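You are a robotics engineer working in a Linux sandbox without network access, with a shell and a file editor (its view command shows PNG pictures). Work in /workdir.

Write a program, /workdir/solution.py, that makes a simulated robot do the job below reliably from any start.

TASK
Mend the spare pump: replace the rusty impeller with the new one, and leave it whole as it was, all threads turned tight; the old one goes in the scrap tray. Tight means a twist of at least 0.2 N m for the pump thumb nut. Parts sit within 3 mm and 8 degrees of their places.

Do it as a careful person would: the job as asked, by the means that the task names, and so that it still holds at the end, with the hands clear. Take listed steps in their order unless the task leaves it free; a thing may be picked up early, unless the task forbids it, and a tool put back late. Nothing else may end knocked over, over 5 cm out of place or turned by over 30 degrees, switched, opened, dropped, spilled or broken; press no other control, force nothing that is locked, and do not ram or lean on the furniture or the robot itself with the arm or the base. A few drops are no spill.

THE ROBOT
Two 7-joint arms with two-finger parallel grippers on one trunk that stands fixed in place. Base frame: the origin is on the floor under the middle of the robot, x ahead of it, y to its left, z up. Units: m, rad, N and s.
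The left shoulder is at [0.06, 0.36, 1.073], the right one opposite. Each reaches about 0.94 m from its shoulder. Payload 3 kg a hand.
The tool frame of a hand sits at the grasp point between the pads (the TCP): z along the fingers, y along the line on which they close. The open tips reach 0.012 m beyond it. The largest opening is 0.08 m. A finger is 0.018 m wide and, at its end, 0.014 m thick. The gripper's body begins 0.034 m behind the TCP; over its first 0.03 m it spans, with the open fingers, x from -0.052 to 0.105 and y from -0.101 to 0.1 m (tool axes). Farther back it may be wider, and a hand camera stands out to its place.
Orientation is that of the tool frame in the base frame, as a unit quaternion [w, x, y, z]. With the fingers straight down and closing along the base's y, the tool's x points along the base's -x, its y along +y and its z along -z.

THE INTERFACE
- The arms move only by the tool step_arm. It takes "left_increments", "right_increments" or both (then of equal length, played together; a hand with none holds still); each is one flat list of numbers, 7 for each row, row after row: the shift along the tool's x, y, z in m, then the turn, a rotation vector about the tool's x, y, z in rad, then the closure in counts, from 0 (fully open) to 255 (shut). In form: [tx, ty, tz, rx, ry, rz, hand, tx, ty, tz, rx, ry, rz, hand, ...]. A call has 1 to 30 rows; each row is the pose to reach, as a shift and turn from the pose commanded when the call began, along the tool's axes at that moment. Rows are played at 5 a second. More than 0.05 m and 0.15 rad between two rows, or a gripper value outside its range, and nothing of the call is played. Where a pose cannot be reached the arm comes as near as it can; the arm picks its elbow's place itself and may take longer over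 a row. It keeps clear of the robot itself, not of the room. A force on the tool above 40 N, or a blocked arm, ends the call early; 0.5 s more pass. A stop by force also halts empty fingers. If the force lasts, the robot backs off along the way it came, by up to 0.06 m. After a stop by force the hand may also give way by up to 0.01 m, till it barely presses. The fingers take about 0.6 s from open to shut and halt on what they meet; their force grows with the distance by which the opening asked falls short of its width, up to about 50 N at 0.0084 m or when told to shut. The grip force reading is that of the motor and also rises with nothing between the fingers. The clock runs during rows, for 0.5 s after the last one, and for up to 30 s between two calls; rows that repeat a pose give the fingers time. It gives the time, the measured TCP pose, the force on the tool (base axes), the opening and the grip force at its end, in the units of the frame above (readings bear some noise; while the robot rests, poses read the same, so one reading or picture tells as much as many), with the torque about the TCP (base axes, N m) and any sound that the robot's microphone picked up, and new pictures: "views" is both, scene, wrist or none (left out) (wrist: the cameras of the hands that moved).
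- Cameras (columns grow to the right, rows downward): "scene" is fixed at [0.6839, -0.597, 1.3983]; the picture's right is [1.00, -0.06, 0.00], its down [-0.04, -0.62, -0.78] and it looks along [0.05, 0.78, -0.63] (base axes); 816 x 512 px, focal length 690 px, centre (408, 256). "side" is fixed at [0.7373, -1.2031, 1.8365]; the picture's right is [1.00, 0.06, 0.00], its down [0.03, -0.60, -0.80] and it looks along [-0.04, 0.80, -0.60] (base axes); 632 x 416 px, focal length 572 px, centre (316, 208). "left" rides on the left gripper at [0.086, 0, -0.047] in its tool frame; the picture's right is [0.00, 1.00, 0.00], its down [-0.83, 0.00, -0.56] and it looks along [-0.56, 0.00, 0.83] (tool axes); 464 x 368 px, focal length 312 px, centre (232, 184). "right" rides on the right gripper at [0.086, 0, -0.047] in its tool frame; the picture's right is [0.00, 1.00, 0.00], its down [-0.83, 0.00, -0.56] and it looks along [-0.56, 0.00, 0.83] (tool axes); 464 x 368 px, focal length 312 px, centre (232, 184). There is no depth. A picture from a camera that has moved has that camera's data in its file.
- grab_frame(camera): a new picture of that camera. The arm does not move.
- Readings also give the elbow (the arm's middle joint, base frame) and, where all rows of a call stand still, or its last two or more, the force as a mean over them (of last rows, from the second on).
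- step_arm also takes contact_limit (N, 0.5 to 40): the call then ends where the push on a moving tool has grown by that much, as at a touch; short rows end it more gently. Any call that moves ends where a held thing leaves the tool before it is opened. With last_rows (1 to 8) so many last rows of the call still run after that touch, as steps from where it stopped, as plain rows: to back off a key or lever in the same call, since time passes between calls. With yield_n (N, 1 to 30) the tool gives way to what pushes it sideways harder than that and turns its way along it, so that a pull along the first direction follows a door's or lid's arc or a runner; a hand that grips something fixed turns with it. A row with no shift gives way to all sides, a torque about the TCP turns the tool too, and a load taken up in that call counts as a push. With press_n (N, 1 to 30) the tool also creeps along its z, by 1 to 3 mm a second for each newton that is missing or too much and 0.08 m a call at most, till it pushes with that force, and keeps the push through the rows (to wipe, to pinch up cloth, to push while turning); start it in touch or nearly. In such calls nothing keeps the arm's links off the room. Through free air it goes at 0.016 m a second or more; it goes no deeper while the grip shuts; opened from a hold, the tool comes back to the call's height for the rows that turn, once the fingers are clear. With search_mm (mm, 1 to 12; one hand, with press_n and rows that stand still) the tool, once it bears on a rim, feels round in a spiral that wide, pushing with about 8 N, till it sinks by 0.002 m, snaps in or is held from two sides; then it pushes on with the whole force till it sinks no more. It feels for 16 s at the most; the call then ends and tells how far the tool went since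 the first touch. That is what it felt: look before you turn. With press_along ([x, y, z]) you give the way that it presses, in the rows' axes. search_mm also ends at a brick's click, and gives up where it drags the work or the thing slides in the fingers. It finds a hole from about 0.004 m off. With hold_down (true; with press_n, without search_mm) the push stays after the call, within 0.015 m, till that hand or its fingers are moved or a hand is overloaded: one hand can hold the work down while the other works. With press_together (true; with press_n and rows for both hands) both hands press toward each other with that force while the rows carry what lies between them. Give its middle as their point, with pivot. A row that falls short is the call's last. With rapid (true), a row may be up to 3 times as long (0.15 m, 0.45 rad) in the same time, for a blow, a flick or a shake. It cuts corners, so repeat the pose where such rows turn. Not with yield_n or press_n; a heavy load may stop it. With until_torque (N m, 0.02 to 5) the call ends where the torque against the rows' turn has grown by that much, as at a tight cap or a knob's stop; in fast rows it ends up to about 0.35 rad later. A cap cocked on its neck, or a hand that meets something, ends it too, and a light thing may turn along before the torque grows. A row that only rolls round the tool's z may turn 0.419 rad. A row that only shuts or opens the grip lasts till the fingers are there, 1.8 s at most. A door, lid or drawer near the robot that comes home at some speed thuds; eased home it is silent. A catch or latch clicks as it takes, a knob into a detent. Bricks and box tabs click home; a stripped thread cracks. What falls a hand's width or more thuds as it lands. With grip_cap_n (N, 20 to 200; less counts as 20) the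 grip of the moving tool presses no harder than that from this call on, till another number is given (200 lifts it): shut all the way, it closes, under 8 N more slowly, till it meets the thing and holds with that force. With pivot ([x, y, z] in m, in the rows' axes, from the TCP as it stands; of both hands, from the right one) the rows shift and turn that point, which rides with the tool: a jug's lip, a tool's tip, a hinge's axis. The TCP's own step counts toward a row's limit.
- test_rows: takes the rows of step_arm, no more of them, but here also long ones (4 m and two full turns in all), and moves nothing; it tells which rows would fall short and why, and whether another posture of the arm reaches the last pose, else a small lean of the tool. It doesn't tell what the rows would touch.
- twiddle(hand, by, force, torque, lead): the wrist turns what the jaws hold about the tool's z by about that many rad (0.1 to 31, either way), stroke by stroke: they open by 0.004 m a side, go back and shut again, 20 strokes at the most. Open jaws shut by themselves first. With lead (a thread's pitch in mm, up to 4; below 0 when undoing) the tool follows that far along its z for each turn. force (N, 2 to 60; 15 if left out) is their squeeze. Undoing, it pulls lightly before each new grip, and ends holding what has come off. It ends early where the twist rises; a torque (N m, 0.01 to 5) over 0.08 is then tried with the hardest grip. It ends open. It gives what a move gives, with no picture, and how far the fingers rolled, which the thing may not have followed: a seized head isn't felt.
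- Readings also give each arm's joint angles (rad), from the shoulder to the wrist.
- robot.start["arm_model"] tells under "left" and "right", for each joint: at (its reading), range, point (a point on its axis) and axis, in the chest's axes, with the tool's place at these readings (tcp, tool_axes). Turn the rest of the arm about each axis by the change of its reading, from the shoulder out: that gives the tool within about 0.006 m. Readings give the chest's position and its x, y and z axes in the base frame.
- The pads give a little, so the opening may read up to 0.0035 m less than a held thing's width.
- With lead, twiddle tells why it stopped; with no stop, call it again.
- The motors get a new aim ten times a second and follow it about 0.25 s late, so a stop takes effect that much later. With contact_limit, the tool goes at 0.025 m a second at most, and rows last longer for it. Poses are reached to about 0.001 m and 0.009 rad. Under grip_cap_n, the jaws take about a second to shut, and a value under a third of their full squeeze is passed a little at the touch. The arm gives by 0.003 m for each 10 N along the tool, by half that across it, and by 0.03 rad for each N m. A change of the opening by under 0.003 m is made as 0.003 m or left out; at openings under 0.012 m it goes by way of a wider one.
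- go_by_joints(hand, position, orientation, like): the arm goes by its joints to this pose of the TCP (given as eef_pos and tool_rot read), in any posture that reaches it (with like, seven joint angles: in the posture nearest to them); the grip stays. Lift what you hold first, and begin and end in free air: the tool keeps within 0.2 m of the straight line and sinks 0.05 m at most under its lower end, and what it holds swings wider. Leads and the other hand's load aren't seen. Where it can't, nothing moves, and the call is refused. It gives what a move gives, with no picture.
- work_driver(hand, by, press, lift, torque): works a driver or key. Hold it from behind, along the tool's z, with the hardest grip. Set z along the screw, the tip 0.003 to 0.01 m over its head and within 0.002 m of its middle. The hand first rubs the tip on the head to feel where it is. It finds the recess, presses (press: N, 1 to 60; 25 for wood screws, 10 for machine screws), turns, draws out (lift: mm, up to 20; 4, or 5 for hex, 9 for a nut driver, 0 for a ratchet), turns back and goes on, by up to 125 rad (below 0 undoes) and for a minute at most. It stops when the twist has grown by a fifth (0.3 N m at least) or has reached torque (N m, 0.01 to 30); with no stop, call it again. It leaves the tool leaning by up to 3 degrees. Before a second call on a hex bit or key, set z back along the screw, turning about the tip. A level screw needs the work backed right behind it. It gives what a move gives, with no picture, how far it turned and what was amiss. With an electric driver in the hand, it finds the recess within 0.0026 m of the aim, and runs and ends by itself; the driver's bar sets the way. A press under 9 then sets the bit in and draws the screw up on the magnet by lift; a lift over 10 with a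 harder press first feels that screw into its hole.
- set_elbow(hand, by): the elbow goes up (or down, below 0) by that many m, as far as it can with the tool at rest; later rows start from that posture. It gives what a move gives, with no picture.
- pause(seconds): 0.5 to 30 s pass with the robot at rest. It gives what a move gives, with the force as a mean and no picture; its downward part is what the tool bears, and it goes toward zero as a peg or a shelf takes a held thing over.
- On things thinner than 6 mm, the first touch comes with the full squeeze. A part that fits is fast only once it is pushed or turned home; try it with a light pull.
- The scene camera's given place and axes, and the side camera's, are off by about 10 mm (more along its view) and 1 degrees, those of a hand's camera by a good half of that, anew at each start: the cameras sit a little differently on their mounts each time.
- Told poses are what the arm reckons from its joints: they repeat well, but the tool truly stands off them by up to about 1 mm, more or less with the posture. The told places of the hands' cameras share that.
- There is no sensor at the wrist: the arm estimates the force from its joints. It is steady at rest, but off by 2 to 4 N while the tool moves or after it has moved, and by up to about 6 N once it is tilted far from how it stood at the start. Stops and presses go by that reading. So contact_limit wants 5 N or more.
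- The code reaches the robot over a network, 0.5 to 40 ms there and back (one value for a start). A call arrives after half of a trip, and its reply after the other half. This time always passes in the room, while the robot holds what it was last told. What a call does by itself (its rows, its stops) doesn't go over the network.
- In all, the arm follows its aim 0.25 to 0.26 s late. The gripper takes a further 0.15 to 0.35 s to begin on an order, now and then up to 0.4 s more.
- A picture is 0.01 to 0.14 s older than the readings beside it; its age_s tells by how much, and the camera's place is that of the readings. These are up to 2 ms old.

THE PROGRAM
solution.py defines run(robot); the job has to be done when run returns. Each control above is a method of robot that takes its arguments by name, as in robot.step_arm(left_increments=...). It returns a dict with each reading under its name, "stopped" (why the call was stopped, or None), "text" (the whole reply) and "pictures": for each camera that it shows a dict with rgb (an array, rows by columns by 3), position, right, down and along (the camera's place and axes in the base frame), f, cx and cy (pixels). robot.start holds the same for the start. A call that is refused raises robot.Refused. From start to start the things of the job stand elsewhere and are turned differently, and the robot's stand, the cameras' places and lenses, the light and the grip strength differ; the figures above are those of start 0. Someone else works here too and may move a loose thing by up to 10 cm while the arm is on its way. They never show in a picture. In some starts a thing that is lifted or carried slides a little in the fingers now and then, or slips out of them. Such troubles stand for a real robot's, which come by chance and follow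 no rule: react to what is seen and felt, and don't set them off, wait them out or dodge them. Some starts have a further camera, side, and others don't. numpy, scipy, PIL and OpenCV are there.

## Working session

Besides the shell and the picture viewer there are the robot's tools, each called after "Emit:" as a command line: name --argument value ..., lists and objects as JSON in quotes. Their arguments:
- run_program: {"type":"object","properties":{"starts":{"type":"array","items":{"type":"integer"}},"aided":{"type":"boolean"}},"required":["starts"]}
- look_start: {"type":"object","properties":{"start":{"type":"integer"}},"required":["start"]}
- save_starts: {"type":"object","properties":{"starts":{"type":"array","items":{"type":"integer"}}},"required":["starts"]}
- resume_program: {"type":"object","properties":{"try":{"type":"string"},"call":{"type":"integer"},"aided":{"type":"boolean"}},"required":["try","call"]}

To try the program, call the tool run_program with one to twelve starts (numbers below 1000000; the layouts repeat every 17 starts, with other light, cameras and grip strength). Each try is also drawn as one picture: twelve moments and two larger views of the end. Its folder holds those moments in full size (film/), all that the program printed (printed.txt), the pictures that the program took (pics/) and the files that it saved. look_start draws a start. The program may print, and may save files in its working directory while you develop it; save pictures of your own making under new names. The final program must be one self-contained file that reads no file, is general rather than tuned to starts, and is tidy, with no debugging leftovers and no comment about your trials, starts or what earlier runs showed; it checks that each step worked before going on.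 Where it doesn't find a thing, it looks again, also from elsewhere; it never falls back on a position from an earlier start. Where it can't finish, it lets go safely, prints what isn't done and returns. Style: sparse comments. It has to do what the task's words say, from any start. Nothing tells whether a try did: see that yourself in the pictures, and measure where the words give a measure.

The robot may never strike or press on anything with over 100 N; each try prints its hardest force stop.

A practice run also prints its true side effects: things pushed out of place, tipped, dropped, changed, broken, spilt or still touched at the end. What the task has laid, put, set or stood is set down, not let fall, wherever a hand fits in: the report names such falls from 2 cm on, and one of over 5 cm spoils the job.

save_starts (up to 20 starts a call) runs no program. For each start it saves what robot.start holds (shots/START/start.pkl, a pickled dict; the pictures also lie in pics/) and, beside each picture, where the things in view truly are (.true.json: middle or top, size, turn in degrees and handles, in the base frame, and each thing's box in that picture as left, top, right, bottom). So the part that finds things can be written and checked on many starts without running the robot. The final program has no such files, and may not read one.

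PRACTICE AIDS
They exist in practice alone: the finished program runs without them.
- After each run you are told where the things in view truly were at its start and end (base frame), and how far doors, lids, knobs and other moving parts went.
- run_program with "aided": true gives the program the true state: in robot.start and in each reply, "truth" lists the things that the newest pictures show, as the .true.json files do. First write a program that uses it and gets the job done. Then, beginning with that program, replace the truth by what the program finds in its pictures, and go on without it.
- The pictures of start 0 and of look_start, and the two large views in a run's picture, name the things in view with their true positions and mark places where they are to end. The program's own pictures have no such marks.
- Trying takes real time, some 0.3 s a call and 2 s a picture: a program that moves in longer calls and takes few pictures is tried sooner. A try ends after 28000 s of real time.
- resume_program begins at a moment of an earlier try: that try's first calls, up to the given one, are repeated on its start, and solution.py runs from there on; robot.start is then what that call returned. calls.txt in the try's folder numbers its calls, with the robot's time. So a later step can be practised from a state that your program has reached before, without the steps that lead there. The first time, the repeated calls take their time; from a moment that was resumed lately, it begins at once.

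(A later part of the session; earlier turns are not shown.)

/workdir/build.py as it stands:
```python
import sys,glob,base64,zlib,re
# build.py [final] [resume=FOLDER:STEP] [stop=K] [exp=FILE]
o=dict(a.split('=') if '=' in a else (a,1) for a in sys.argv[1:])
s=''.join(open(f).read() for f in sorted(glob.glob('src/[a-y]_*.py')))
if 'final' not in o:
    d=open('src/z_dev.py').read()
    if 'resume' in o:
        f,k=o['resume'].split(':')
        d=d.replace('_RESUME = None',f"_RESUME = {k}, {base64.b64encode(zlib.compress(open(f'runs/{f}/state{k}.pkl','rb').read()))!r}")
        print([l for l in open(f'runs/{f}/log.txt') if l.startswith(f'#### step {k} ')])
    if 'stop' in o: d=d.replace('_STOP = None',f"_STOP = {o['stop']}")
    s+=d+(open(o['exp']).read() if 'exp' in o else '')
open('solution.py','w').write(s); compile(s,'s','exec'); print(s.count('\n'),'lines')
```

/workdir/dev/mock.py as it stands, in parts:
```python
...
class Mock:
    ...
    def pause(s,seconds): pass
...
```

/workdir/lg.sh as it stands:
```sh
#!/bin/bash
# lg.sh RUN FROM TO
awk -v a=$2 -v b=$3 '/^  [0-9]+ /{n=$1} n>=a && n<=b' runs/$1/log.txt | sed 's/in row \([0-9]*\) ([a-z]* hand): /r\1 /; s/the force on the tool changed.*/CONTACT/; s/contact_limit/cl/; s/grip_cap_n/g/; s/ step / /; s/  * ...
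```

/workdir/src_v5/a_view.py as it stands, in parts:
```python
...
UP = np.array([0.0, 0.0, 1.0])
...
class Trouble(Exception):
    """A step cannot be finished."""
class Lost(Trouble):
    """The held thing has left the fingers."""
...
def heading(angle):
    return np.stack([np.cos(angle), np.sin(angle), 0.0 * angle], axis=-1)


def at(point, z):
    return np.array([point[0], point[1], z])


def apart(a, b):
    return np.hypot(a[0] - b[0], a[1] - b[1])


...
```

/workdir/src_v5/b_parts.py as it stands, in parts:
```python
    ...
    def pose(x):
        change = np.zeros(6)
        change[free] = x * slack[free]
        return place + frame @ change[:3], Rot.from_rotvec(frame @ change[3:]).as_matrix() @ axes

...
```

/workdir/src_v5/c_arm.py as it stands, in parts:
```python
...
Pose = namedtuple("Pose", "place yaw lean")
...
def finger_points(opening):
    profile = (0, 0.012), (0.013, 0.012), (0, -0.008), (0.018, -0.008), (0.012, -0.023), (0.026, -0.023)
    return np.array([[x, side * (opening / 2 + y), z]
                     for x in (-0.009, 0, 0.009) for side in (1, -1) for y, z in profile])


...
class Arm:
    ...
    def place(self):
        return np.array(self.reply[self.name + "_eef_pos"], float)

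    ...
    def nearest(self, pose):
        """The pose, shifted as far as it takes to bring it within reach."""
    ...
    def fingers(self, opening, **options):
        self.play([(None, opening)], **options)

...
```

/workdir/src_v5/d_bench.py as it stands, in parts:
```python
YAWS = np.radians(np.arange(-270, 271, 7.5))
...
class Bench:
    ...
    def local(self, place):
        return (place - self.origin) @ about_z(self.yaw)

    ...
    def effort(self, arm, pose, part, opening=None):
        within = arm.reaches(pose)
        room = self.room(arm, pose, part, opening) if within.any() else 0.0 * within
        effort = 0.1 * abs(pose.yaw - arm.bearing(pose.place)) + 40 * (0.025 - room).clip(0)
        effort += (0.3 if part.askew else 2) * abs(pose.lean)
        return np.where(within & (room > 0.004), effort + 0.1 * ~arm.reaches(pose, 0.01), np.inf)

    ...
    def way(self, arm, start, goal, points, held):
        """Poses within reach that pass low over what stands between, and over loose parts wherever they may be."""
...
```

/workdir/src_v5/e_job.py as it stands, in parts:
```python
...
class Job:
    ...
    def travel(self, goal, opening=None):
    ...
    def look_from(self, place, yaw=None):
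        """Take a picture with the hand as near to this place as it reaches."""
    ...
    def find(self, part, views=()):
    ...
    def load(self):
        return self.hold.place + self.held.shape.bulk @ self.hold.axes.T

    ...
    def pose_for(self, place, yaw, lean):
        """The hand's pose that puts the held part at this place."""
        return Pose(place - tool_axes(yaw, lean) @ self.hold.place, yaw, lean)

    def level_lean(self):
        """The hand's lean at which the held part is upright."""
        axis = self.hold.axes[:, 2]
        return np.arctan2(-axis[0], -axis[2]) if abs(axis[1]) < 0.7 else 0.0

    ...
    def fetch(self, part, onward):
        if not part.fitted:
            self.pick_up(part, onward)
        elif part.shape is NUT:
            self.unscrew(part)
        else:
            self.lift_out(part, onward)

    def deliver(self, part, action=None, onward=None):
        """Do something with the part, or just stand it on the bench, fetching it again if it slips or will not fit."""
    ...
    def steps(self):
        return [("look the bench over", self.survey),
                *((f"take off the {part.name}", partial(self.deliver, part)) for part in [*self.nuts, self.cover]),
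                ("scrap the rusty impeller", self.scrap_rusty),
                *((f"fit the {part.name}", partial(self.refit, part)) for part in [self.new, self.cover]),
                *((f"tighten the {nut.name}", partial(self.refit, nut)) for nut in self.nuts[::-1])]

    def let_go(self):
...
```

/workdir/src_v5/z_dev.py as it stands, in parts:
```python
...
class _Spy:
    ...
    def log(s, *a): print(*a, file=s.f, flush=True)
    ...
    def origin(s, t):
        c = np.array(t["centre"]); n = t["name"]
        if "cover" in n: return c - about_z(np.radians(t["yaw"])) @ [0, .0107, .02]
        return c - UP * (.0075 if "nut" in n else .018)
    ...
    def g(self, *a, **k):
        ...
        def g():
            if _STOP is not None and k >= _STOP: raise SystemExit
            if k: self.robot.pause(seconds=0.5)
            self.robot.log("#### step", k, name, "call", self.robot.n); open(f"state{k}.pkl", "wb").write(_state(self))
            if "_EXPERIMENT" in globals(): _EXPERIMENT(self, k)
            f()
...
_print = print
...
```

Emit:
run_program --starts '[51,60,61,62,63,64,65,66,67,68,69,70]' --aided true

```text
start 51: the program ran to its end; ended at 671 s after 309 calls; force stops 0; side effects: none; picture: runs/033_start51/film.png
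truly, at the start (base frame, m): new impeller middle [0.777, -0.11, 0.758], turned -174.0 degrees; clear pump cover middle [0.74, 0.047, 0.812], turned -45.0 degrees; pump thumb nut middle [0.773, 0.08, 0.809], turned -45.0 degrees; pump thumb nut middle [0.676, 0.054, 0.809], turned -45.0 degrees; pump thumb nut middle [0.747, -0.017, 0.809], turned -45.0 degrees; rusty impeller middle [0.732, 0.039, 0.791], turned -45.0 degrees; scrap top [0.566, 0.24, 0.744], turned -45.0 degrees; scrap tray middle [0.566, 0.24, 0.755], turned -45.0 degrees; leaflet middle [0.914, 0.251, 0.873], turned -46.0 degrees
truly, at the end (base frame, m): new impeller middle [0.732, 0.039, 0.791], turned 135.0 degrees; clear pump cover middle [0.74, 0.046, 0.812], turned -45.0 degrees; pump thumb nut middle [0.773, 0.08, 0.809], turned 80.0 degrees; pump thumb nut middle [0.676, 0.054, 0.809], turned 115.0 degrees; pump thumb nut middle [0.747, -0.017, 0.809], turned 105.0 degrees; rusty impeller middle [0.566, 0.242, 0.762], turned -45.0 degrees; scrap top [0.566, 0.24, 0.744], turned -45.0 degrees
0 1 2 3 4 5 6 7 8 9 10

start 60: the program ran to its end; ended at 744 s after 359 calls; force stops 0; side effects: none; picture: runs/033_start60/film.png
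truly, at the start (base frame, m): new impeller middle [0.767, -0.24, 0.758], turned -114.0 degrees; clear pump cover middle [0.775, -0.06, 0.812], turned -45.0 degrees; pump thumb nut middle [0.808, -0.026, 0.809], turned -45.0 degrees; pump thumb nut middle [0.711, -0.052, 0.809], turned -45.0 degrees; pump thumb nut middle [0.782, -0.123, 0.809], turned -45.0 degrees; rusty impeller middle [0.767, -0.067, 0.791], turned -45.0 degrees; scrap top [0.601, 0.134, 0.744], turned -45.0 degrees; scrap tray middle [0.601, 0.134, 0.755], turned -45.0 degrees; leaflet middle [0.879, 0.143, 0.873], turned -35.0 degrees
truly, at the end (base frame, m): new impeller middle [0.768, -0.067, 0.791], turned -105.0 degrees; clear pump cover middle [0.775, -0.061, 0.812], turned -45.0 degrees; pump thumb nut middle [0.808, -0.026, 0.809], turned -20.0 degrees; pump thumb nut middle [0.711, -0.052, 0.809], turned 110.0 degrees; pump thumb nut middle [0.782, -0.123, 0.809], turned 81.0 degrees; rusty impeller middle [0.598, 0.128, 0.762], turned -52.0 degrees; scrap top [0.601, 0.134, 0.744], turned -45.0 degrees
0 1 2 3 4 5 6 7 8 9 10

start 61: the program ran to its end; ended at 770 s after 385 calls; force stops 0; side effects: none; picture: runs/033_start61/film.png
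truly, at the start (base frame, m): new impeller middle [0.752, -0.222, 0.758], turned 109.0 degrees; clear pump cover middle [0.669, -0.095, 0.812], turned -45.0 degrees; pump thumb nut middle [0.702, -0.062, 0.809], turned -45.0 degrees; pump thumb nut middle [0.605, -0.088, 0.809], turned -45.0 degrees; pump thumb nut middle [0.676, -0.159, 0.809], turned -45.0 degrees; rusty impeller middle [0.661, -0.103, 0.791], turned -45.0 degrees; scrap top [0.495, 0.099, 0.744], turned -45.0 degrees; leaflet middle [0.753, 0.09, 0.873], turned -46.0 degrees; scrap tray middle [0.495, 0.099, 0.755], turned -45.0 degrees
truly, at the end (base frame, m): new impeller middle [0.662, -0.103, 0.791], turned -165.0 degrees; clear pump cover middle [0.669, -0.094, 0.812], turned -45.0 degrees; pump thumb nut middle [0.702, -0.062, 0.809], turned -15.0 degrees; pump thumb nut middle [0.605, -0.088, 0.809], turned 118.0 degrees; pump thumb nut middle [0.676, -0.159, 0.809], turned 97.0 degrees; rusty impeller middle [0.493, 0.095, 0.762], turned -60.0 degrees; scrap top [0.495, 0.099, 0.744], turned -45.0 degrees
0 1 2 3 4 5 6 7 8 9 10

start 62: the program ran to its end; ended at 788 s after 388 calls; force stops 0; side effects: none; picture: runs/033_start62/film.png
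truly, at the start (base frame, m): new impeller middle [0.754, -0.126, 0.758], turned -125.0 degrees; clear pump cover middle [0.634, 0.011, 0.812], turned -45.0 degrees; pump thumb nut middle [0.667, 0.044, 0.809], turned -45.0 degrees; pump thumb nut middle [0.57, 0.018, 0.809], turned -45.0 degrees; pump thumb nut middle [0.641, -0.053, 0.809], turned -45.0 degrees; rusty impeller middle [0.626, 0.003, 0.791], turned -45.0 degrees; scrap top [0.46, 0.205, 0.744], turned -45.0 degrees; scrap tray middle [0.46, 0.205, 0.755], turned -45.0 degrees; leaflet middle [0.857, 0.063, 0.873], turned -44.0 degrees
truly, at the end (base frame, m): new impeller middle [0.626, 0.004, 0.791], turned -45.0 degrees; clear pump cover middle [0.634, 0.012, 0.812], turned -45.0 degrees; pump thumb nut middle [0.667, 0.044, 0.809], turned 142.0 degrees; pump thumb nut middle [0.57, 0.018, 0.809], turned 113.0 degrees; pump thumb nut middle [0.641, -0.053, 0.809], turned 92.0 degrees; rusty impeller middle [0.46, 0.208, 0.762], turned -68.0 degrees; scrap top [0.46, 0.205, 0.744], turned -45.0 degrees
0 1 2 3 4 5 6 7 8 9 10

start 63: the program ran to its end; ended at 522 s after 300 calls; force stops 0; side effects: sp impeller on the floor; picture: runs/033_start63/film.png
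truly, at the start (base frame, m): new impeller middle [0.635, -0.277, 0.758], turned -123.0 degrees; clear pump cover middle [0.669, -0.095, 0.812], turned -45.0 degrees; pump thumb nut middle [0.702, -0.062, 0.809], turned -45.0 degrees; pump thumb nut middle [0.605, -0.088, 0.809], turned -45.0 degrees; pump thumb nut middle [0.676, -0.159, 0.809], turned -45.0 degrees; rusty impeller middle [0.661, -0.103, 0.791], turned -45.0 degrees; scrap top [0.495, 0.099, 0.744], turned -45.0 degrees; scrap tray middle [0.495, 0.099, 0.755], turned -45.0 degrees
truly, at the end (base frame, m): new impeller middle [0.487, -0.531, 0.018], turned -86.0 degrees; clear pump cover middle [0.523, -0.155, 0.76], turned -45.0 degrees; pump thumb nut middle [0.795, -0.237, 0.748], turned 84.0 degrees; pump thumb nut middle [0.462, -0.102, 0.748], turned 72.0 degrees; pump thumb nut middle [0.731, -0.286, 0.748], turned 123.0 degrees; rusty impeller middle [0.494, 0.096, 0.762], turned -60.0 degrees; scrap top [0.495, 0.099, 0.744], turned -45.0 degrees
0 1 2 3 4 5 ! 175 insert Lost('the new impeller slipped from the fingers')
! 297 find Trouble('the new impeller was not found')
Stopped: the new impeller was not found. Not done: 6; 7; 8; 9; 10

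start 64: the program ran to its end; ended at 741 s after 355 calls; force stops 0; side effects: none; picture: runs/033_start64/film.png
truly, at the start (base frame, m): new impeller middle [0.809, -0.192, 0.758], turned -72.0 degrees; clear pump cover middle [0.669, -0.024, 0.812], turned -45.0 degrees; pump thumb nut middle [0.702, 0.009, 0.809], turned -45.0 degrees; pump thumb nut middle [0.605, -0.017, 0.809], turned -45.0 degrees; pump thumb nut middle [0.676, -0.088, 0.809], turned -45.0 degrees; rusty impeller middle [0.661, -0.032, 0.791], turned -45.0 degrees; scrap top [0.495, 0.17, 0.744], turned -45.0 degrees; leaflet middle [0.729, 0.217, 0.873], turned -45.0 degrees; scrap tray middle [0.495, 0.17, 0.755], turned -45.0 degrees
truly, at the end (base frame, m): new impeller middle [0.661, -0.032, 0.791], turned -45.0 degrees; clear pump cover middle [0.669, -0.025, 0.812], turned -45.0 degrees; pump thumb nut middle [0.702, 0.009, 0.809], turned 95.0 degrees; pump thumb nut middle [0.605, -0.017, 0.809], turned 109.0 degrees; pump thumb nut middle [0.676, -0.088, 0.809], turned 18.0 degrees; rusty impeller middle [0.494, 0.165, 0.762], turned -68.0 degrees; scrap top [0.495, 0.17, 0.744], turned -45.0 degrees
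0 1 2 3 4 5 6 7 no: 196 is_there third thumb nut
! 213 pick_up Lost('the third thumb nut slipped from the fingers')
8 9 ! 309 insert Lost('the first thumb nut slipped from the fingers')
10

start 65: the program ran to its end; ended at 755 s after 386 calls; force stops 0; side effects: none; picture: runs/033_start65/film.png
truly, at the start (base frame, m): new impeller middle [0.732, -0.228, 0.758], turned 7.0 degrees; clear pump cover middle [0.775, -0.06, 0.812], turned -45.0 degrees; pump thumb nut middle [0.808, -0.026, 0.809], turned -45.0 degrees; pump thumb nut middle [0.711, -0.052, 0.809], turned -45.0 degrees; pump thumb nut middle [0.782, -0.123, 0.809], turned -45.0 degrees; rusty impeller middle [0.767, -0.067, 0.791], turned -45.0 degrees; scrap top [0.601, 0.134, 0.744], turned -45.0 degrees; scrap tray middle [0.601, 0.134, 0.755], turned -45.0 degrees; leaflet middle [0.83, 0.154, 0.873], turned -43.0 degrees
truly, at the end (base frame, m): new impeller middle [0.767, -0.067, 0.791], turned 15.0 degrees; clear pump cover middle [0.775, -0.06, 0.812], turned -45.0 degrees; pump thumb nut middle [0.808, -0.026, 0.809], turned 80.0 degrees; pump thumb nut middle [0.711, -0.052, 0.809], turned 110.0 degrees; pump thumb nut middle [0.782, -0.123, 0.809], turned 97.0 degrees; rusty impeller middle [0.599, 0.13, 0.762], turned -60.0 degrees; scrap top [0.601, 0.134, 0.744], turned -45.0 degrees
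0 1 2 3 4 5 6 7 8 9 10

start 66: the program ran to its end; ended at 745 s after 370 calls; force stops 0; side effects: none; picture: runs/033_start66/film.png
truly, at the start (base frame, m): new impeller middle [0.763, -0.331, 0.758], turned 110.0 degrees; clear pump cover middle [0.704, -0.06, 0.812], turned -45.0 degrees; pump thumb nut middle [0.738, -0.026, 0.809], turned -45.0 degrees; pump thumb nut middle [0.64, -0.052, 0.809], turned -45.0 degrees; pump thumb nut middle [0.711, -0.123, 0.809], turned -45.0 degrees; rusty impeller middle [0.696, -0.067, 0.791], turned -45.0 degrees; scrap top [0.53, 0.134, 0.744], turned -45.0 degrees; scrap tray middle [0.53, 0.134, 0.755], turned -45.0 degrees; leaflet middle [0.92, -0.008, 0.873], turned -42.0 degrees
truly, at the end (base frame, m): new impeller middle [0.697, -0.068, 0.791], turned 135.0 degrees; clear pump cover middle [0.705, -0.06, 0.812], turned -45.0 degrees; pump thumb nut middle [0.738, -0.026, 0.809], turned 36.0 degrees; pump thumb nut middle [0.64, -0.052, 0.809], turned 114.0 degrees; pump thumb nut middle [0.711, -0.123, 0.809], turned 14.0 degrees; rusty impeller middle [0.529, 0.131, 0.762], turned -67.0 degrees; scrap top [0.531, 0.134, 0.744], turned -45.0 degrees
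0 1 2 3 4 5 6 7 8 9 10

start 67: the program ran to its end; ended at 670 s after 306 calls; force stops 0; side effects: none; picture: runs/033_start67/film.png
truly, at the start (base frame, m): new impeller middle [0.813, -0.293, 0.758], turned -20.0 degrees; clear pump cover middle [0.704, -0.06, 0.812], turned -45.0 degrees; pump thumb nut middle [0.738, -0.026, 0.809], turned -45.0 degrees; pump thumb nut middle [0.64, -0.052, 0.809], turned -45.0 degrees; pump thumb nut middle [0.711, -0.123, 0.809], turned -45.0 degrees; rusty impeller middle [0.696, -0.067, 0.791], turned -45.0 degrees; scrap top [0.53, 0.134, 0.744], turned -45.0 degrees; scrap tray middle [0.53, 0.134, 0.755], turned -45.0 degrees
truly, at the end (base frame, m): new impeller middle [0.697, -0.067, 0.791], turned 15.0 degrees; clear pump cover middle [0.704, -0.06, 0.812], turned -45.0 degrees; pump thumb nut middle [0.738, -0.026, 0.809], turned 89.0 degrees; pump thumb nut middle [0.64, -0.052, 0.809], turned 110.0 degrees; pump thumb nut middle [0.711, -0.123, 0.809], turned 14.0 degrees; rusty impeller middle [0.529, 0.13, 0.762], turned -67.0 degrees; scrap top [0.53, 0.134, 0.744], turned -45.0 degrees
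0 1 2 slid 129 third thumb nut [ 2.2  0.  -1.5]
3 4 5 6 7 8 9 10

start 68: the program ran to its end; ended at 667 s after 309 calls; force stops 0; side effects: none; picture: runs/033_start68/film.png
truly, at the start (base frame, m): new impeller middle [0.777, -0.11, 0.758], turned -174.0 degrees; clear pump cover middle [0.74, 0.047, 0.812], turned -45.0 degrees; pump thumb nut middle [0.773, 0.08, 0.809], turned -45.0 degrees; pump thumb nut middle [0.676, 0.054, 0.809], turned -45.0 degrees; pump thumb nut middle [0.747, -0.017, 0.809], turned -45.0 degrees; rusty impeller middle [0.732, 0.039, 0.791], turned -45.0 degrees; scrap top [0.566, 0.24, 0.744], turned -45.0 degrees; scrap tray middle [0.566, 0.24, 0.755], turned -45.0 degrees; leaflet middle [0.914, 0.251, 0.873], turned -46.0 degrees
truly, at the end (base frame, m): new impeller middle [0.732, 0.038, 0.791], turned -165.0 degrees; clear pump cover middle [0.74, 0.045, 0.812], turned -45.0 degrees; pump thumb nut middle [0.773, 0.08, 0.809], turned 65.0 degrees; pump thumb nut middle [0.676, 0.054, 0.809], turned 111.0 degrees; pump thumb nut middle [0.747, -0.017, 0.809], turned 107.0 degrees; rusty impeller middle [0.566, 0.242, 0.762], turned -45.0 degrees; scrap top [0.566, 0.24, 0.744], turned -45.0 degrees
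0 1 2 3 4 5 6 7 8 9 10

start 69: the program ran to its end; ended at 700 s after 312 calls; force stops 0; side effects: none; picture: runs/033_start69/film.png
truly, at the start (base frame, m): new impeller middle [0.56, -0.119, 0.758], turned -129.0 degrees; clear pump cover middle [0.74, -0.095, 0.812], turned -45.0 degrees; pump thumb nut middle [0.773, -0.062, 0.809], turned -45.0 degrees; pump thumb nut middle [0.676, -0.088, 0.809], turned -45.0 degrees; pump thumb nut middle [0.747, -0.159, 0.809], turned -45.0 degrees; rusty impeller middle [0.732, -0.103, 0.791], turned -45.0 degrees; scrap top [0.566, 0.099, 0.744], turned -45.0 degrees; leaflet middle [0.855, 0.139, 0.873], turned -46.0 degrees; scrap tray middle [0.566, 0.099, 0.755], turned -45.0 degrees
truly, at the end (base frame, m): new impeller middle [0.732, -0.103, 0.791], turned -105.0 degrees; clear pump cover middle [0.74, -0.096, 0.812], turned -45.0 degrees; pump thumb nut middle [0.773, -0.062, 0.809], turned 152.0 degrees; pump thumb nut middle [0.676, -0.088, 0.809], turned 90.0 degrees; pump thumb nut middle [0.747, -0.159, 0.809], turned 14.0 degrees; rusty impeller middle [0.564, 0.096, 0.762], turned -53.0 degrees; scrap top [0.566, 0.099, 0.744], turned -45.0 degrees
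0 1 2 3 4 5 6 7 8 9 10

start 70: the program ran to its end; ended at 730 s after 354 calls; force stops 0; side effects: none; picture: runs/033_start70/film.png
truly, at the start (base frame, m): new impeller middle [0.596, -0.216, 0.758], turned -163.0 degrees; clear pump cover middle [0.669, -0.095, 0.812], turned -45.0 degrees; pump thumb nut middle [0.702, -0.062, 0.809], turned -45.0 degrees; pump thumb nut middle [0.605, -0.088, 0.809], turned -45.0 degrees; pump thumb nut middle [0.676, -0.159, 0.809], turned -45.0 degrees; rusty impeller middle [0.661, -0.103, 0.791], turned -45.0 degrees; scrap top [0.495, 0.099, 0.744], turned -45.0 degrees; scrap tray middle [0.495, 0.099, 0.755], turned -45.0 degrees; leaflet middle [0.796, 0.118, 0.873], turned -44.0 degrees
truly, at the end (base frame, m): new impeller middle [0.661, -0.103, 0.791], turned -165.0 degrees; clear pump cover middle [0.669, -0.096, 0.812], turned -45.0 degrees; pump thumb nut middle [0.702, -0.062, 0.809], turned 95.0 degrees; pump thumb nut middle [0.605, -0.088, 0.809], turned 114.0 degrees; pump thumb nut middle [0.676, -0.159, 0.809], turned 95.0 degrees; rusty impeller middle [0.491, 0.098, 0.762], turned -60.0 degrees; scrap top [0.495, 0.099, 0.744], turned -45.0 degrees
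0 1 2 ! 130 put_aside Lost('the third thumb nut slipped from the fingers')
3 4 5 ! 186 pick_up Lost('the new impeller slipped from the fingers')
6 7 ! 237 insert Lost('the third thumb nut slipped from the fingers')
8 9 10
```

```bash
cd /workdir && ./lg.sh 033_start63 164 184 200
```

```text
 164 t361.8 r paus n1 seconds=0.5 [0.4944 0.0964 0.9007] e [0.1 0.4 0.2] y46 l0.00 F [0.5, -1.4, -0.5] w 0.0798 
#### 6 fit the new impeller call 164
> pick_up new impeller
 165 t365.6 r n13 [0.6338 -0.2764 0.8227] e [-1.1 -1.1 -0.7] y7 l0.00 F [-1.9, -1.7, -1.1] w 0.0302 cpu0.6 
 166 pic right
= see new impeller True [0.6349 -0.2758 0.7404] y-3.2 t0 T[0.1 -1.2 -0.4] y-123.0 t0 [(0.67, [0.1, 0.1, 0.1])]
 167 t366.6 r n2 [0.6343 -0.2756 0.8084] e [-0.6 0.2 0.] y7 l0.00 F [-1.2, -2.9, 1.6] w 0.0302 
 168 t369.6 r n12 cl=6 [0.635 -0.276 0.7735] e [0.1 -0.2 0.1] y7 l0.00 F [-0.6, -1.4, 1.0] w 0.0302 
 169 pic right
= is_there True [(0.42, [-0.2, -0.2, 0.1])]
 170 t370.8 r n1 g=200 [0.635 -0.276 0.7736] e [0.1 -0.2 0.2] y7 l0.00 F [-0.2, -1.3, 1.1] w 0.0182 
= grip True [(0.42, [-0.2, -0.2, 0.1])]
 171 t372.1 r n4 [0.6348 -0.2755 0.7886] e [-0.1 0.3 0.2] y7 l0.00 F [0.2, -1.9, -1.4] w 0.0182 T[0.2 -0.5 -33.6] y-123.0 t0 
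> seat new impeller
 172 pic right
= hold [0. -0. 33.2] lean-0.001 [(0.37, [-0.3, 0.2, -0.0]), (0.36, [-4.1, -0.3, 0.2]), (0.36, [3.6, 0.8, 0.1]), (0.38, [-0.4, 0.2, 3.7]), (0.15, [-0.8, -0.2, -1.6])] 
> insert new impeller
 173 t375.1 r n17 [0.6565 -0.1279 0.8643] e [-3.8 -26. 24.6] y25 l-0.00 F [-0.9, -0.5, 1.3] w 0.0 T[-65.5 -257.1 -140.3] y-91.0 t63 r13 the held thing left the tool
 174 t376.6 r n5 [0.6567 -0.128 0.8642] e [0.2 -0.1 -0.1] y23 l-0.01 F [-0.7, -0.5, 1.2] w 0.0 T[-169.7 -403. -864.2] y-86.0 t0 {'heard': 'thud, thud'} 
 175 t378.0 r n1 [0.6567 -0.128 0.8642] e [0.2 -0.1 -0.1] y23 l-0.01 F [-0.7, -0.5, 1.2] w 0.0299 
! insert Lost('the new impeller slipped from the fingers')
> find new impeller
 176 t379.7 r n6 [0.6381 -0.0974 0.8996] e [-0.2 0.6 0.1] y-59 l0.00 F [-1.4, -0.7, -0.7] w 0.0796 
 177 pic right
 178 t381.5 r n6 [0.6237 -0.1415 0.8992] e [-0. -0.8 -0.3] y21 l0.00 F [-0.8, -0.9, 0.6] w 0.0796 
 179 pic right
 180 t383.3 r n6 [0.6639 -0.1621 0.8998] e [0.6 0.2 0.3] y101 l0.00 F [-0.5, -1.3, -0.4] w 0.0796 
 181 pic right
 182 t385.1 r n6 [0.6913 -0.127 0.8991] e [-0. -0. -0.4] y182 l0.00 F [-1.2, -1.7, 0.3] w 0.0796 
 183 pic right
= circle 0.2 [0.7497 -0.1429 0.7729] t134 T[-265.9 -400.6 -742.3] y-86.0 t0
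 184 t389.8 r n11 [0.6556 -0.1282 0.9403] e [-0.7 -0.2 -0.2] y21 l0.00 F [0.5, 0.0, 0.0] w 0.0796 cpu2.0 
```

View /workdir/runs/033_start63/film.png

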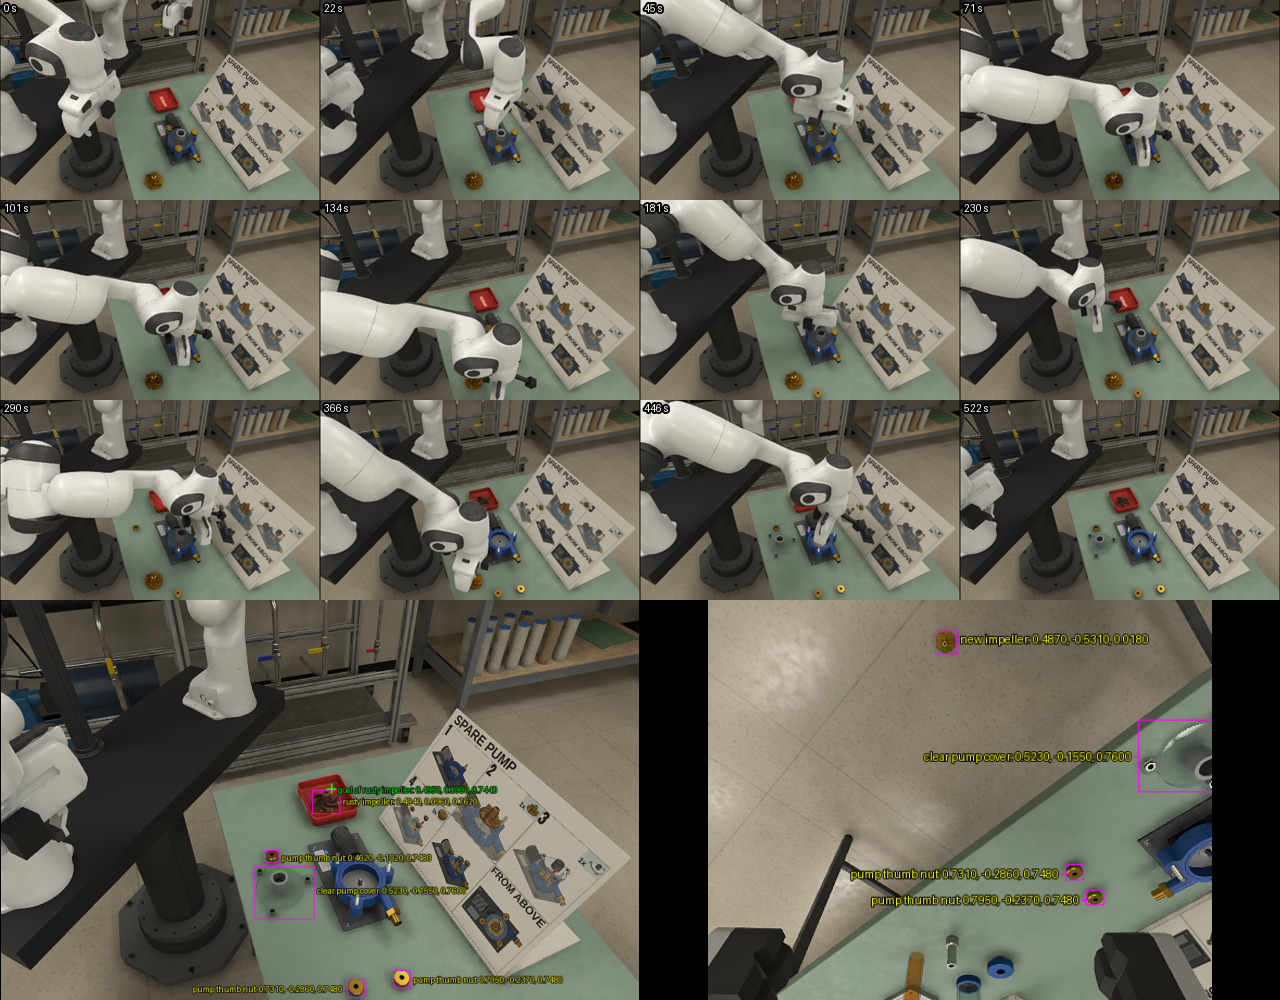

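```bash
cd /workdir && cat > exp/routes3.py <<'EOF'

_N = []
def _mm(job, p): return ",".join(str(round(1000 * v)) for v in job.bench.local(np.array(p)))
def _EXPERIMENT(job, k):
    if k != 5: return
    spy, bench = job.robot, job.bench
    rng = np.random.default_rng(int(bench.origin[0] * 1e7) + k)
    spot = job.new.place; out = open("drops.txt", "w"); count = 0
    job.deliver(job.rusty)
    for part in (job.new, job.rusty):
        key = part.name.split()[0]
        while spy.last["time_s"] < 1400:
            back, gate = [(1, None), (1, 270), (1, 30), (0, None), (0, 150)][rng.integers(5)]; del _N[:]
            if gate == 30 and bench.local(spot)[0] < 0.06: gate = 270
            try:
                job.fetch(part, partial(job.seat_effort, part)); arm = job.arm
                lean = job.level_lean()
                yaw = YAWS[bench.effort(arm, Pose(bench.spot(part.home) + 0.033 * UP, YAWS, lean), part).argmin()]
                a = job.pose_for(bench.spot([0, 0, 0.066 if back or gate else 0.084]), yaw, lean)
                b = job.pose_for(spot + 0.02 * UP if back else bench.tray[0] + 0.054 * UP, arm.pose.yaw if back else yaw, lean)
                if back: a, b = b, a
                pts = np.vstack([finger_points(arm.width), job.load()])
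                a, b = (bench.way(arm, q, q, pts, part)[-1] for q in (arm.nearest(a), arm.nearest(b)))
                job.travel(a)
                def play(steps, **o):
                    del arm.play, bench.detour
                    j = rng.choice([i for i, (p, _) in enumerate(steps) if apart(p.place, bench.tray[0]) > 0.12 and apart(p.place, spot) > 0.02] or [0])
                    arm.play(steps[:j] + [(p, job.hold.width + 0.008) for p, _ in steps[j:j + 3]])
                    part.place = arm.place + arm.axes @ job.hold.place; job.held = None
                    arm.fingers(job.hold.width + 0.012); spy.pause(seconds=1.0)
                    raise Lost("dropped")
                def early(steps, **o):
                    del arm.play, bench.detour
                    ok = [i for i, (p, _) in enumerate(steps) if apart(p.place, bench.tray[0]) > 0.1 and apart(p.place, spot) > 0.02] or [0]
                    j = rng.choice(ok); i = max(0, j - 2)
                    arm.play(steps[:i] + [(p, job.hold.width + 0.008) for p, _ in steps[i:j + 2]])
                    part.place = steps[j][0].place + arm.axes @ job.hold.place; job.held = None
                    arm.fingers(job.hold.width + 0.012); spy.pause(seconds=1.0)
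                    raise Lost("dropped")
                arm.play = early
                bench.detour = lambda held, s, g: [Pose(at(bench.spot(0.075 * heading(np.radians(gate))), s.place[2]), (s.yaw + g.yaw) / 2, lean)] if gate else []
                job.travel(b)
            except Lost: pass
            except Misfit:
                job.deliver(part); continue
            P = part.place; job.look_from(at(part.place, bench.top + 0.3))
            t = next((t for t in spy.truth if key in t["name"] and "centre" in t), None); t0 = spy.last["time_s"]
            text = f"{spy.n} s{gate} {'in' if back else 'out'} {_mm(job, P)} -> " + (f'{_mm(job, t["centre"])} t{t["tilt"]}' if t else "? ?"); spy.log("#### drop"); count += 1
            try:
                if t and t["centre"][2] < 0.7: part.place = None; raise Trouble("floor")
                job.find(part); job.deliver(part); _print(text, "ok", *_N, round(spy.last["time_s"] - t0), file=out, flush=True)
            except Trouble as e:
                _print(text, "FAIL", *_N, spy.n, e, file=out, flush=True)
                if job.held: raise
                break
    _print(count, "drops")
    job.let_go()
    raise SystemExit
def print(*a, **k):
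    if "file" in k: return _print(*a, **k)
    if a and a[0] == "!" and "stood in the open" in a[-1]: return _N.append("R")
    if a[0].startswith("Stopped"): _print(*a)
    _N.append(" ".join(map(str, a))[:60])
EOF
python3 build.py exp=exp/routes3.py
```

```text
1746 lines
```

Emit:
run_program --starts '[1,3,5,7,9,10,12,13,15,16]' --aided true

```text
start 1: the program ran to its end; ended at 1452 s after 875 calls; force stops 0; side effects: none; picture: runs/034_start1/film.png
truly, at the start (base frame, m): new impeller middle [0.56, -0.119, 0.758], turned -129.0 degrees; clear pump cover middle [0.74, -0.095, 0.812], turned -45.0 degrees; pump thumb nut middle [0.773, -0.062, 0.809], turned -45.0 degrees; pump thumb nut middle [0.676, -0.088, 0.809], turned -45.0 degrees; pump thumb nut middle [0.747, -0.159, 0.809], turned -45.0 degrees; rusty impeller middle [0.732, -0.103, 0.791], turned -45.0 degrees; scrap top [0.566, 0.099, 0.744], turned -45.0 degrees; scrap tray middle [0.566, 0.099, 0.755], turned -45.0 degrees; leaflet middle [0.855, 0.139, 0.873], turned -46.0 degrees
truly, at the end (base frame, m): new impeller middle [0.43, 0.032, 0.758], turned -167.0 degrees; clear pump cover middle [0.648, -0.202, 0.76], turned -45.0 degrees; pump thumb nut middle [0.768, -0.308, 0.748], turned 121.0 degrees; pump thumb nut middle [0.494, -0.061, 0.748], turned 119.0 degrees; pump thumb nut middle [0.796, -0.237, 0.748], turned 39.0 degrees; rusty impeller middle [0.817, -0.371, 0.758], turned -45.0 degrees; scrap top [0.567, 0.1, 0.744], turned -45.0 degrees
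19 drops

start 3: the program ran to its end; ended at 1292 s after 787 calls; force stops 1, the hardest at 40 N; side effects: none; picture: runs/034_start3/film.png
truly, at the start (base frame, m): new impeller middle [0.726, -0.285, 0.758], turned 115.0 degrees; clear pump cover middle [0.704, -0.13, 0.812], turned -45.0 degrees; pump thumb nut middle [0.738, -0.097, 0.809], turned -45.0 degrees; pump thumb nut middle [0.64, -0.123, 0.809], turned -45.0 degrees; pump thumb nut middle [0.712, -0.194, 0.809], turned -45.0 degrees; rusty impeller middle [0.697, -0.138, 0.791], turned -45.0 degrees; scrap top [0.53, 0.064, 0.744], turned -45.0 degrees; scrap tray middle [0.53, 0.064, 0.755], turned -45.0 degrees; leaflet middle [0.881, -0.027, 0.873], turned -48.0 degrees
truly, at the end (base frame, m): new impeller middle [0.661, 0.04, 0.759], turned 21.0 degrees; clear pump cover middle [0.605, -0.229, 0.76], turned -45.0 degrees; pump thumb nut middle [0.802, -0.345, 0.748], turned -46.0 degrees; pump thumb nut middle [0.506, -0.145, 0.748], turned 135.0 degrees; pump thumb nut middle [0.825, -0.266, 0.748], turned 94.0 degrees; rusty impeller middle [0.718, -0.001, 0.759], turned 133.0 degrees; scrap top [0.53, 0.064, 0.744], turned -45.0 degrees
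17 drops

start 5: the program ran to its end; ended at 935 s after 562 calls; force stops 0; side effects: sp impeller on the floor; sp worn was dropped, not set down; picture: runs/034_start5/film.png
truly, at the start (base frame, m): new impeller middle [0.674, -0.25, 0.758], turned 63.0 degrees; clear pump cover middle [0.656, -0.09, 0.812], turned -90.0 degrees; pump thumb nut middle [0.703, -0.09, 0.809], turned -90.0 degrees; pump thumb nut middle [0.616, -0.04, 0.809], turned -90.0 degrees; pump thumb nut middle [0.616, -0.14, 0.809], turned -90.0 degrees; rusty impeller middle [0.645, -0.09, 0.791], turned -90.0 degrees; scrap top [0.67, 0.17, 0.744], turned -90.0 degrees; scrap tray middle [0.67, 0.17, 0.755], turned -90.0 degrees; leaflet middle [0.846, -0.018, 0.873], turned -88.0 degrees; steel top platen middle [0.56, -0.56, 0.77], turned -90.0 degrees; blue end cap middle [0.69, -0.545, 0.752], turned -90.0 degrees; clear pressure barrel middle [0.7, -0.65, 0.806], turned -90.0 degrees
truly, at the end (base frame, m): new impeller middle [0.245, 0.092, 0.021], turned 109.0 degrees; clear pump cover middle [0.518, -0.093, 0.76], turned -88.0 degrees; pump thumb nut middle [0.574, -0.21, 0.748], turned -21.0 degrees; pump thumb nut middle [0.506, 0.052, 0.748], turned 28.0 degrees; pump thumb nut middle [0.596, -0.279, 0.748], turned 85.0 degrees; rusty impeller middle [0.146, 0.184, 0.064], turned 128.0 degrees; scrap top [0.67, 0.17, 0.744], turned -90.0 degrees; steel top platen middle [0.56, -0.56, 0.77], turned -90.0 degrees; orange core sleeve middle [0.55, -0.66, 0.792], turned -90.0 degrees
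12 drops

start 7: the program ran to its end; ended at 756 s after 445 calls; force stops 0; side effects: sp worn was dropped, not set down; picture: runs/034_start7/film.png
truly, at the start (base frame, m): new impeller middle [0.794, -0.301, 0.758], turned 132.0 degrees; clear pump cover middle [0.704, -0.13, 0.812], turned -45.0 degrees; pump thumb nut middle [0.738, -0.097, 0.809], turned -45.0 degrees; pump thumb nut middle [0.64, -0.123, 0.809], turned -45.0 degrees; pump thumb nut middle [0.712, -0.194, 0.809], turned -45.0 degrees; rusty impeller middle [0.697, -0.138, 0.791], turned -45.0 degrees; scrap top [0.53, 0.064, 0.744], turned -45.0 degrees; scrap tray middle [0.53, 0.064, 0.755], turned -45.0 degrees
truly, at the end (base frame, m): new impeller middle [0.713, 0.027, 0.759], turned 167.0 degrees; clear pump cover middle [0.605, -0.229, 0.76], turned -45.0 degrees; pump thumb nut middle [0.746, -0.37, 0.748], turned 116.0 degrees; pump thumb nut middle [0.506, -0.145, 0.748], turned 137.0 degrees; pump thumb nut middle [0.689, -0.328, 0.748], turned 130.0 degrees; rusty impeller middle [0.742, -0.019, 0.759], turned 2.0 degrees; scrap top [0.53, 0.064, 0.744], turned -45.0 degrees
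7 drops

start 9: the program ran to its end; ended at 1229 s after 728 calls; force stops 0; side effects: none; picture: runs/034_start9/film.png
truly, at the start (base frame, m): new impeller middle [0.767, -0.24, 0.758], turned -114.0 degrees; clear pump cover middle [0.775, -0.06, 0.812], turned -45.0 degrees; pump thumb nut middle [0.808, -0.026, 0.809], turned -45.0 degrees; pump thumb nut middle [0.711, -0.052, 0.809], turned -45.0 degrees; pump thumb nut middle [0.782, -0.123, 0.809], turned -45.0 degrees; rusty impeller middle [0.767, -0.067, 0.791], turned -45.0 degrees; scrap top [0.601, 0.134, 0.744], turned -45.0 degrees; scrap tray middle [0.601, 0.134, 0.755], turned -45.0 degrees; leaflet middle [0.879, 0.143, 0.873], turned -35.0 degrees
truly, at the end (base frame, m): new impeller middle [0.76, 0.1, 0.759], turned 91.0 degrees; clear pump cover middle [0.674, -0.16, 0.76], turned -46.0 degrees; pump thumb nut middle [0.826, -0.199, 0.748], turned 35.0 degrees; pump thumb nut middle [0.577, -0.075, 0.748], turned 137.0 degrees; pump thumb nut middle [0.825, -0.307, 0.748], turned 108.0 degrees; rusty impeller middle [0.786, 0.05, 0.759], turned -14.0 degrees; scrap top [0.6, 0.136, 0.744], turned -46.0 degrees
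14 drops

start 10: the program ran to its end; ended at 654 s after 384 calls; force stops 1, the hardest at 40 N; side effects: none; picture: runs/034_start10/film.png
truly, at the start (base frame, m): new impeller middle [0.752, -0.222, 0.758], turned 109.0 degrees; clear pump cover middle [0.669, -0.095, 0.812], turned -45.0 degrees; pump thumb nut middle [0.702, -0.062, 0.809], turned -45.0 degrees; pump thumb nut middle [0.605, -0.088, 0.809], turned -45.0 degrees; pump thumb nut middle [0.676, -0.159, 0.809], turned -45.0 degrees; rusty impeller middle [0.661, -0.103, 0.791], turned -45.0 degrees; scrap top [0.495, 0.099, 0.744], turned -45.0 degrees; leaflet middle [0.753, 0.09, 0.873], turned -46.0 degrees; scrap tray middle [0.495, 0.099, 0.755], turned -45.0 degrees
truly, at the end (base frame, m): new impeller middle [0.599, -0.172, 0.765], turned -170.0 degrees; clear pump cover middle [0.566, -0.198, 0.76], turned -46.0 degrees; pump thumb nut middle [0.675, -0.243, 0.748], turned 16.0 degrees; pump thumb nut middle [0.471, -0.109, 0.748], turned 137.0 degrees; pump thumb nut middle [0.709, -0.314, 0.748], turned 136.0 degrees; rusty impeller middle [0.65, 0.038, 0.759], turned -50.0 degrees; scrap top [0.495, 0.099, 0.744], turned -45.0 degrees
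4 drops

start 12: the program ran to its end; ended at 1111 s after 696 calls; force stops 0; side effects: sp impeller on the floor; picture: runs/034_start12/film.png
truly, at the start (base frame, m): new impeller middle [0.635, -0.277, 0.758], turned -123.0 degrees; clear pump cover middle [0.669, -0.095, 0.812], turned -45.0 degrees; pump thumb nut middle [0.702, -0.062, 0.809], turned -45.0 degrees; pump thumb nut middle [0.605, -0.088, 0.809], turned -45.0 degrees; pump thumb nut middle [0.676, -0.159, 0.809], turned -45.0 degrees; rusty impeller middle [0.661, -0.103, 0.791], turned -45.0 degrees; scrap top [0.495, 0.099, 0.744], turned -45.0 degrees; leaflet middle [0.847, 0.045, 0.873], turned -40.0 degrees; scrap tray middle [0.495, 0.099, 0.755], turned -45.0 degrees
truly, at the end (base frame, m): new impeller middle [0.404, 0.256, 0.018], turned 119.0 degrees; clear pump cover middle [0.566, -0.194, 0.76], turned -44.0 degrees; pump thumb nut middle [0.797, -0.237, 0.748], turned 84.0 degrees; pump thumb nut middle [0.458, -0.094, 0.748], turned 131.0 degrees; pump thumb nut middle [0.733, -0.287, 0.748], turned 127.0 degrees; rusty impeller middle [0.742, 0.053, 0.758], turned -33.0 degrees; scrap top [0.495, 0.099, 0.744], turned -45.0 degrees
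8 drops

start 13: the program ran to its end; ended at 1443 s after 883 calls; force stops 0; side effects: none; picture: runs/034_start13/film.png
truly, at the start (base frame, m): new impeller middle [0.809, -0.192, 0.758], turned -71.0 degrees; clear pump cover middle [0.669, -0.024, 0.812], turned -45.0 degrees; pump thumb nut middle [0.702, 0.009, 0.809], turned -45.0 degrees; pump thumb nut middle [0.605, -0.017, 0.809], turned -45.0 degrees; pump thumb nut middle [0.676, -0.088, 0.809], turned -45.0 degrees; rusty impeller middle [0.661, -0.032, 0.791], turned -45.0 degrees; scrap top [0.495, 0.17, 0.744], turned -45.0 degrees; leaflet middle [0.729, 0.217, 0.873], turned -45.0 degrees; scrap tray middle [0.495, 0.17, 0.755], turned -45.0 degrees
truly, at the end (base frame, m): new impeller middle [0.666, 0.113, 0.759], turned 106.0 degrees; clear pump cover middle [0.57, -0.127, 0.76], turned -47.0 degrees; pump thumb nut middle [0.696, -0.238, 0.748], turned 122.0 degrees; pump thumb nut middle [0.471, -0.039, 0.748], turned 138.0 degrees; pump thumb nut middle [0.724, -0.17, 0.748], turned 34.0 degrees; rusty impeller middle [0.738, -0.292, 0.758], turned -115.0 degrees; scrap top [0.495, 0.17, 0.744], turned -45.0 degrees
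19 drops

start 15: the program ran to its end; ended at 782 s after 477 calls; force stops 0; side effects: sp worn on the floor; picture: runs/034_start15/film.png
truly, at the start (base frame, m): new impeller middle [0.763, -0.331, 0.758], turned 110.0 degrees; clear pump cover middle [0.704, -0.059, 0.812], turned -45.0 degrees; pump thumb nut middle [0.738, -0.026, 0.809], turned -45.0 degrees; pump thumb nut middle [0.64, -0.052, 0.809], turned -45.0 degrees; pump thumb nut middle [0.712, -0.123, 0.809], turned -45.0 degrees; rusty impeller middle [0.697, -0.067, 0.791], turned -45.0 degrees; scrap top [0.53, 0.134, 0.744], turned -45.0 degrees; scrap tray middle [0.53, 0.134, 0.755], turned -45.0 degrees
truly, at the end (base frame, m): new impeller middle [0.747, 0.044, 0.759], turned -6.0 degrees; clear pump cover middle [0.606, -0.159, 0.76], turned -45.0 degrees; pump thumb nut middle [0.811, -0.252, 0.748], turned 46.0 degrees; pump thumb nut middle [0.506, -0.075, 0.748], turned 137.0 degrees; pump thumb nut middle [0.761, -0.202, 0.748], turned 38.0 degrees; rusty impeller middle [0.293, -0.839, 0.018], turned -122.0 degrees; scrap top [0.53, 0.148, 0.744], turned -43.0 degrees
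8 drops

start 16: the program ran to its end; ended at 900 s after 611 calls; force stops 0; side effects: none; picture: runs/034_start16/film.png
truly, at the start (base frame, m): new impeller middle [0.813, -0.293, 0.758], turned -20.0 degrees; clear pump cover middle [0.704, -0.06, 0.812], turned -45.0 degrees; pump thumb nut middle [0.738, -0.026, 0.809], turned -45.0 degrees; pump thumb nut middle [0.64, -0.052, 0.809], turned -45.0 degrees; pump thumb nut middle [0.711, -0.123, 0.809], turned -45.0 degrees; rusty impeller middle [0.696, -0.067, 0.791], turned -45.0 degrees; scrap top [0.53, 0.134, 0.744], turned -45.0 degrees; scrap tray middle [0.53, 0.134, 0.755], turned -45.0 degrees
truly, at the end (base frame, m): new impeller middle [0.728, -0.084, 0.803], turned 69.0 degrees; clear pump cover middle [0.605, -0.159, 0.76], turned -45.0 degrees; pump thumb nut middle [0.725, -0.266, 0.748], turned 122.0 degrees; pump thumb nut middle [0.508, -0.073, 0.748], turned 137.0 degrees; pump thumb nut middle [0.767, -0.198, 0.748], turned 37.0 degrees; rusty impeller middle [0.696, -0.07, 0.822], turned -122.0 degrees; scrap top [0.53, 0.134, 0.744], turned -45.0 degrees
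3 drops
```

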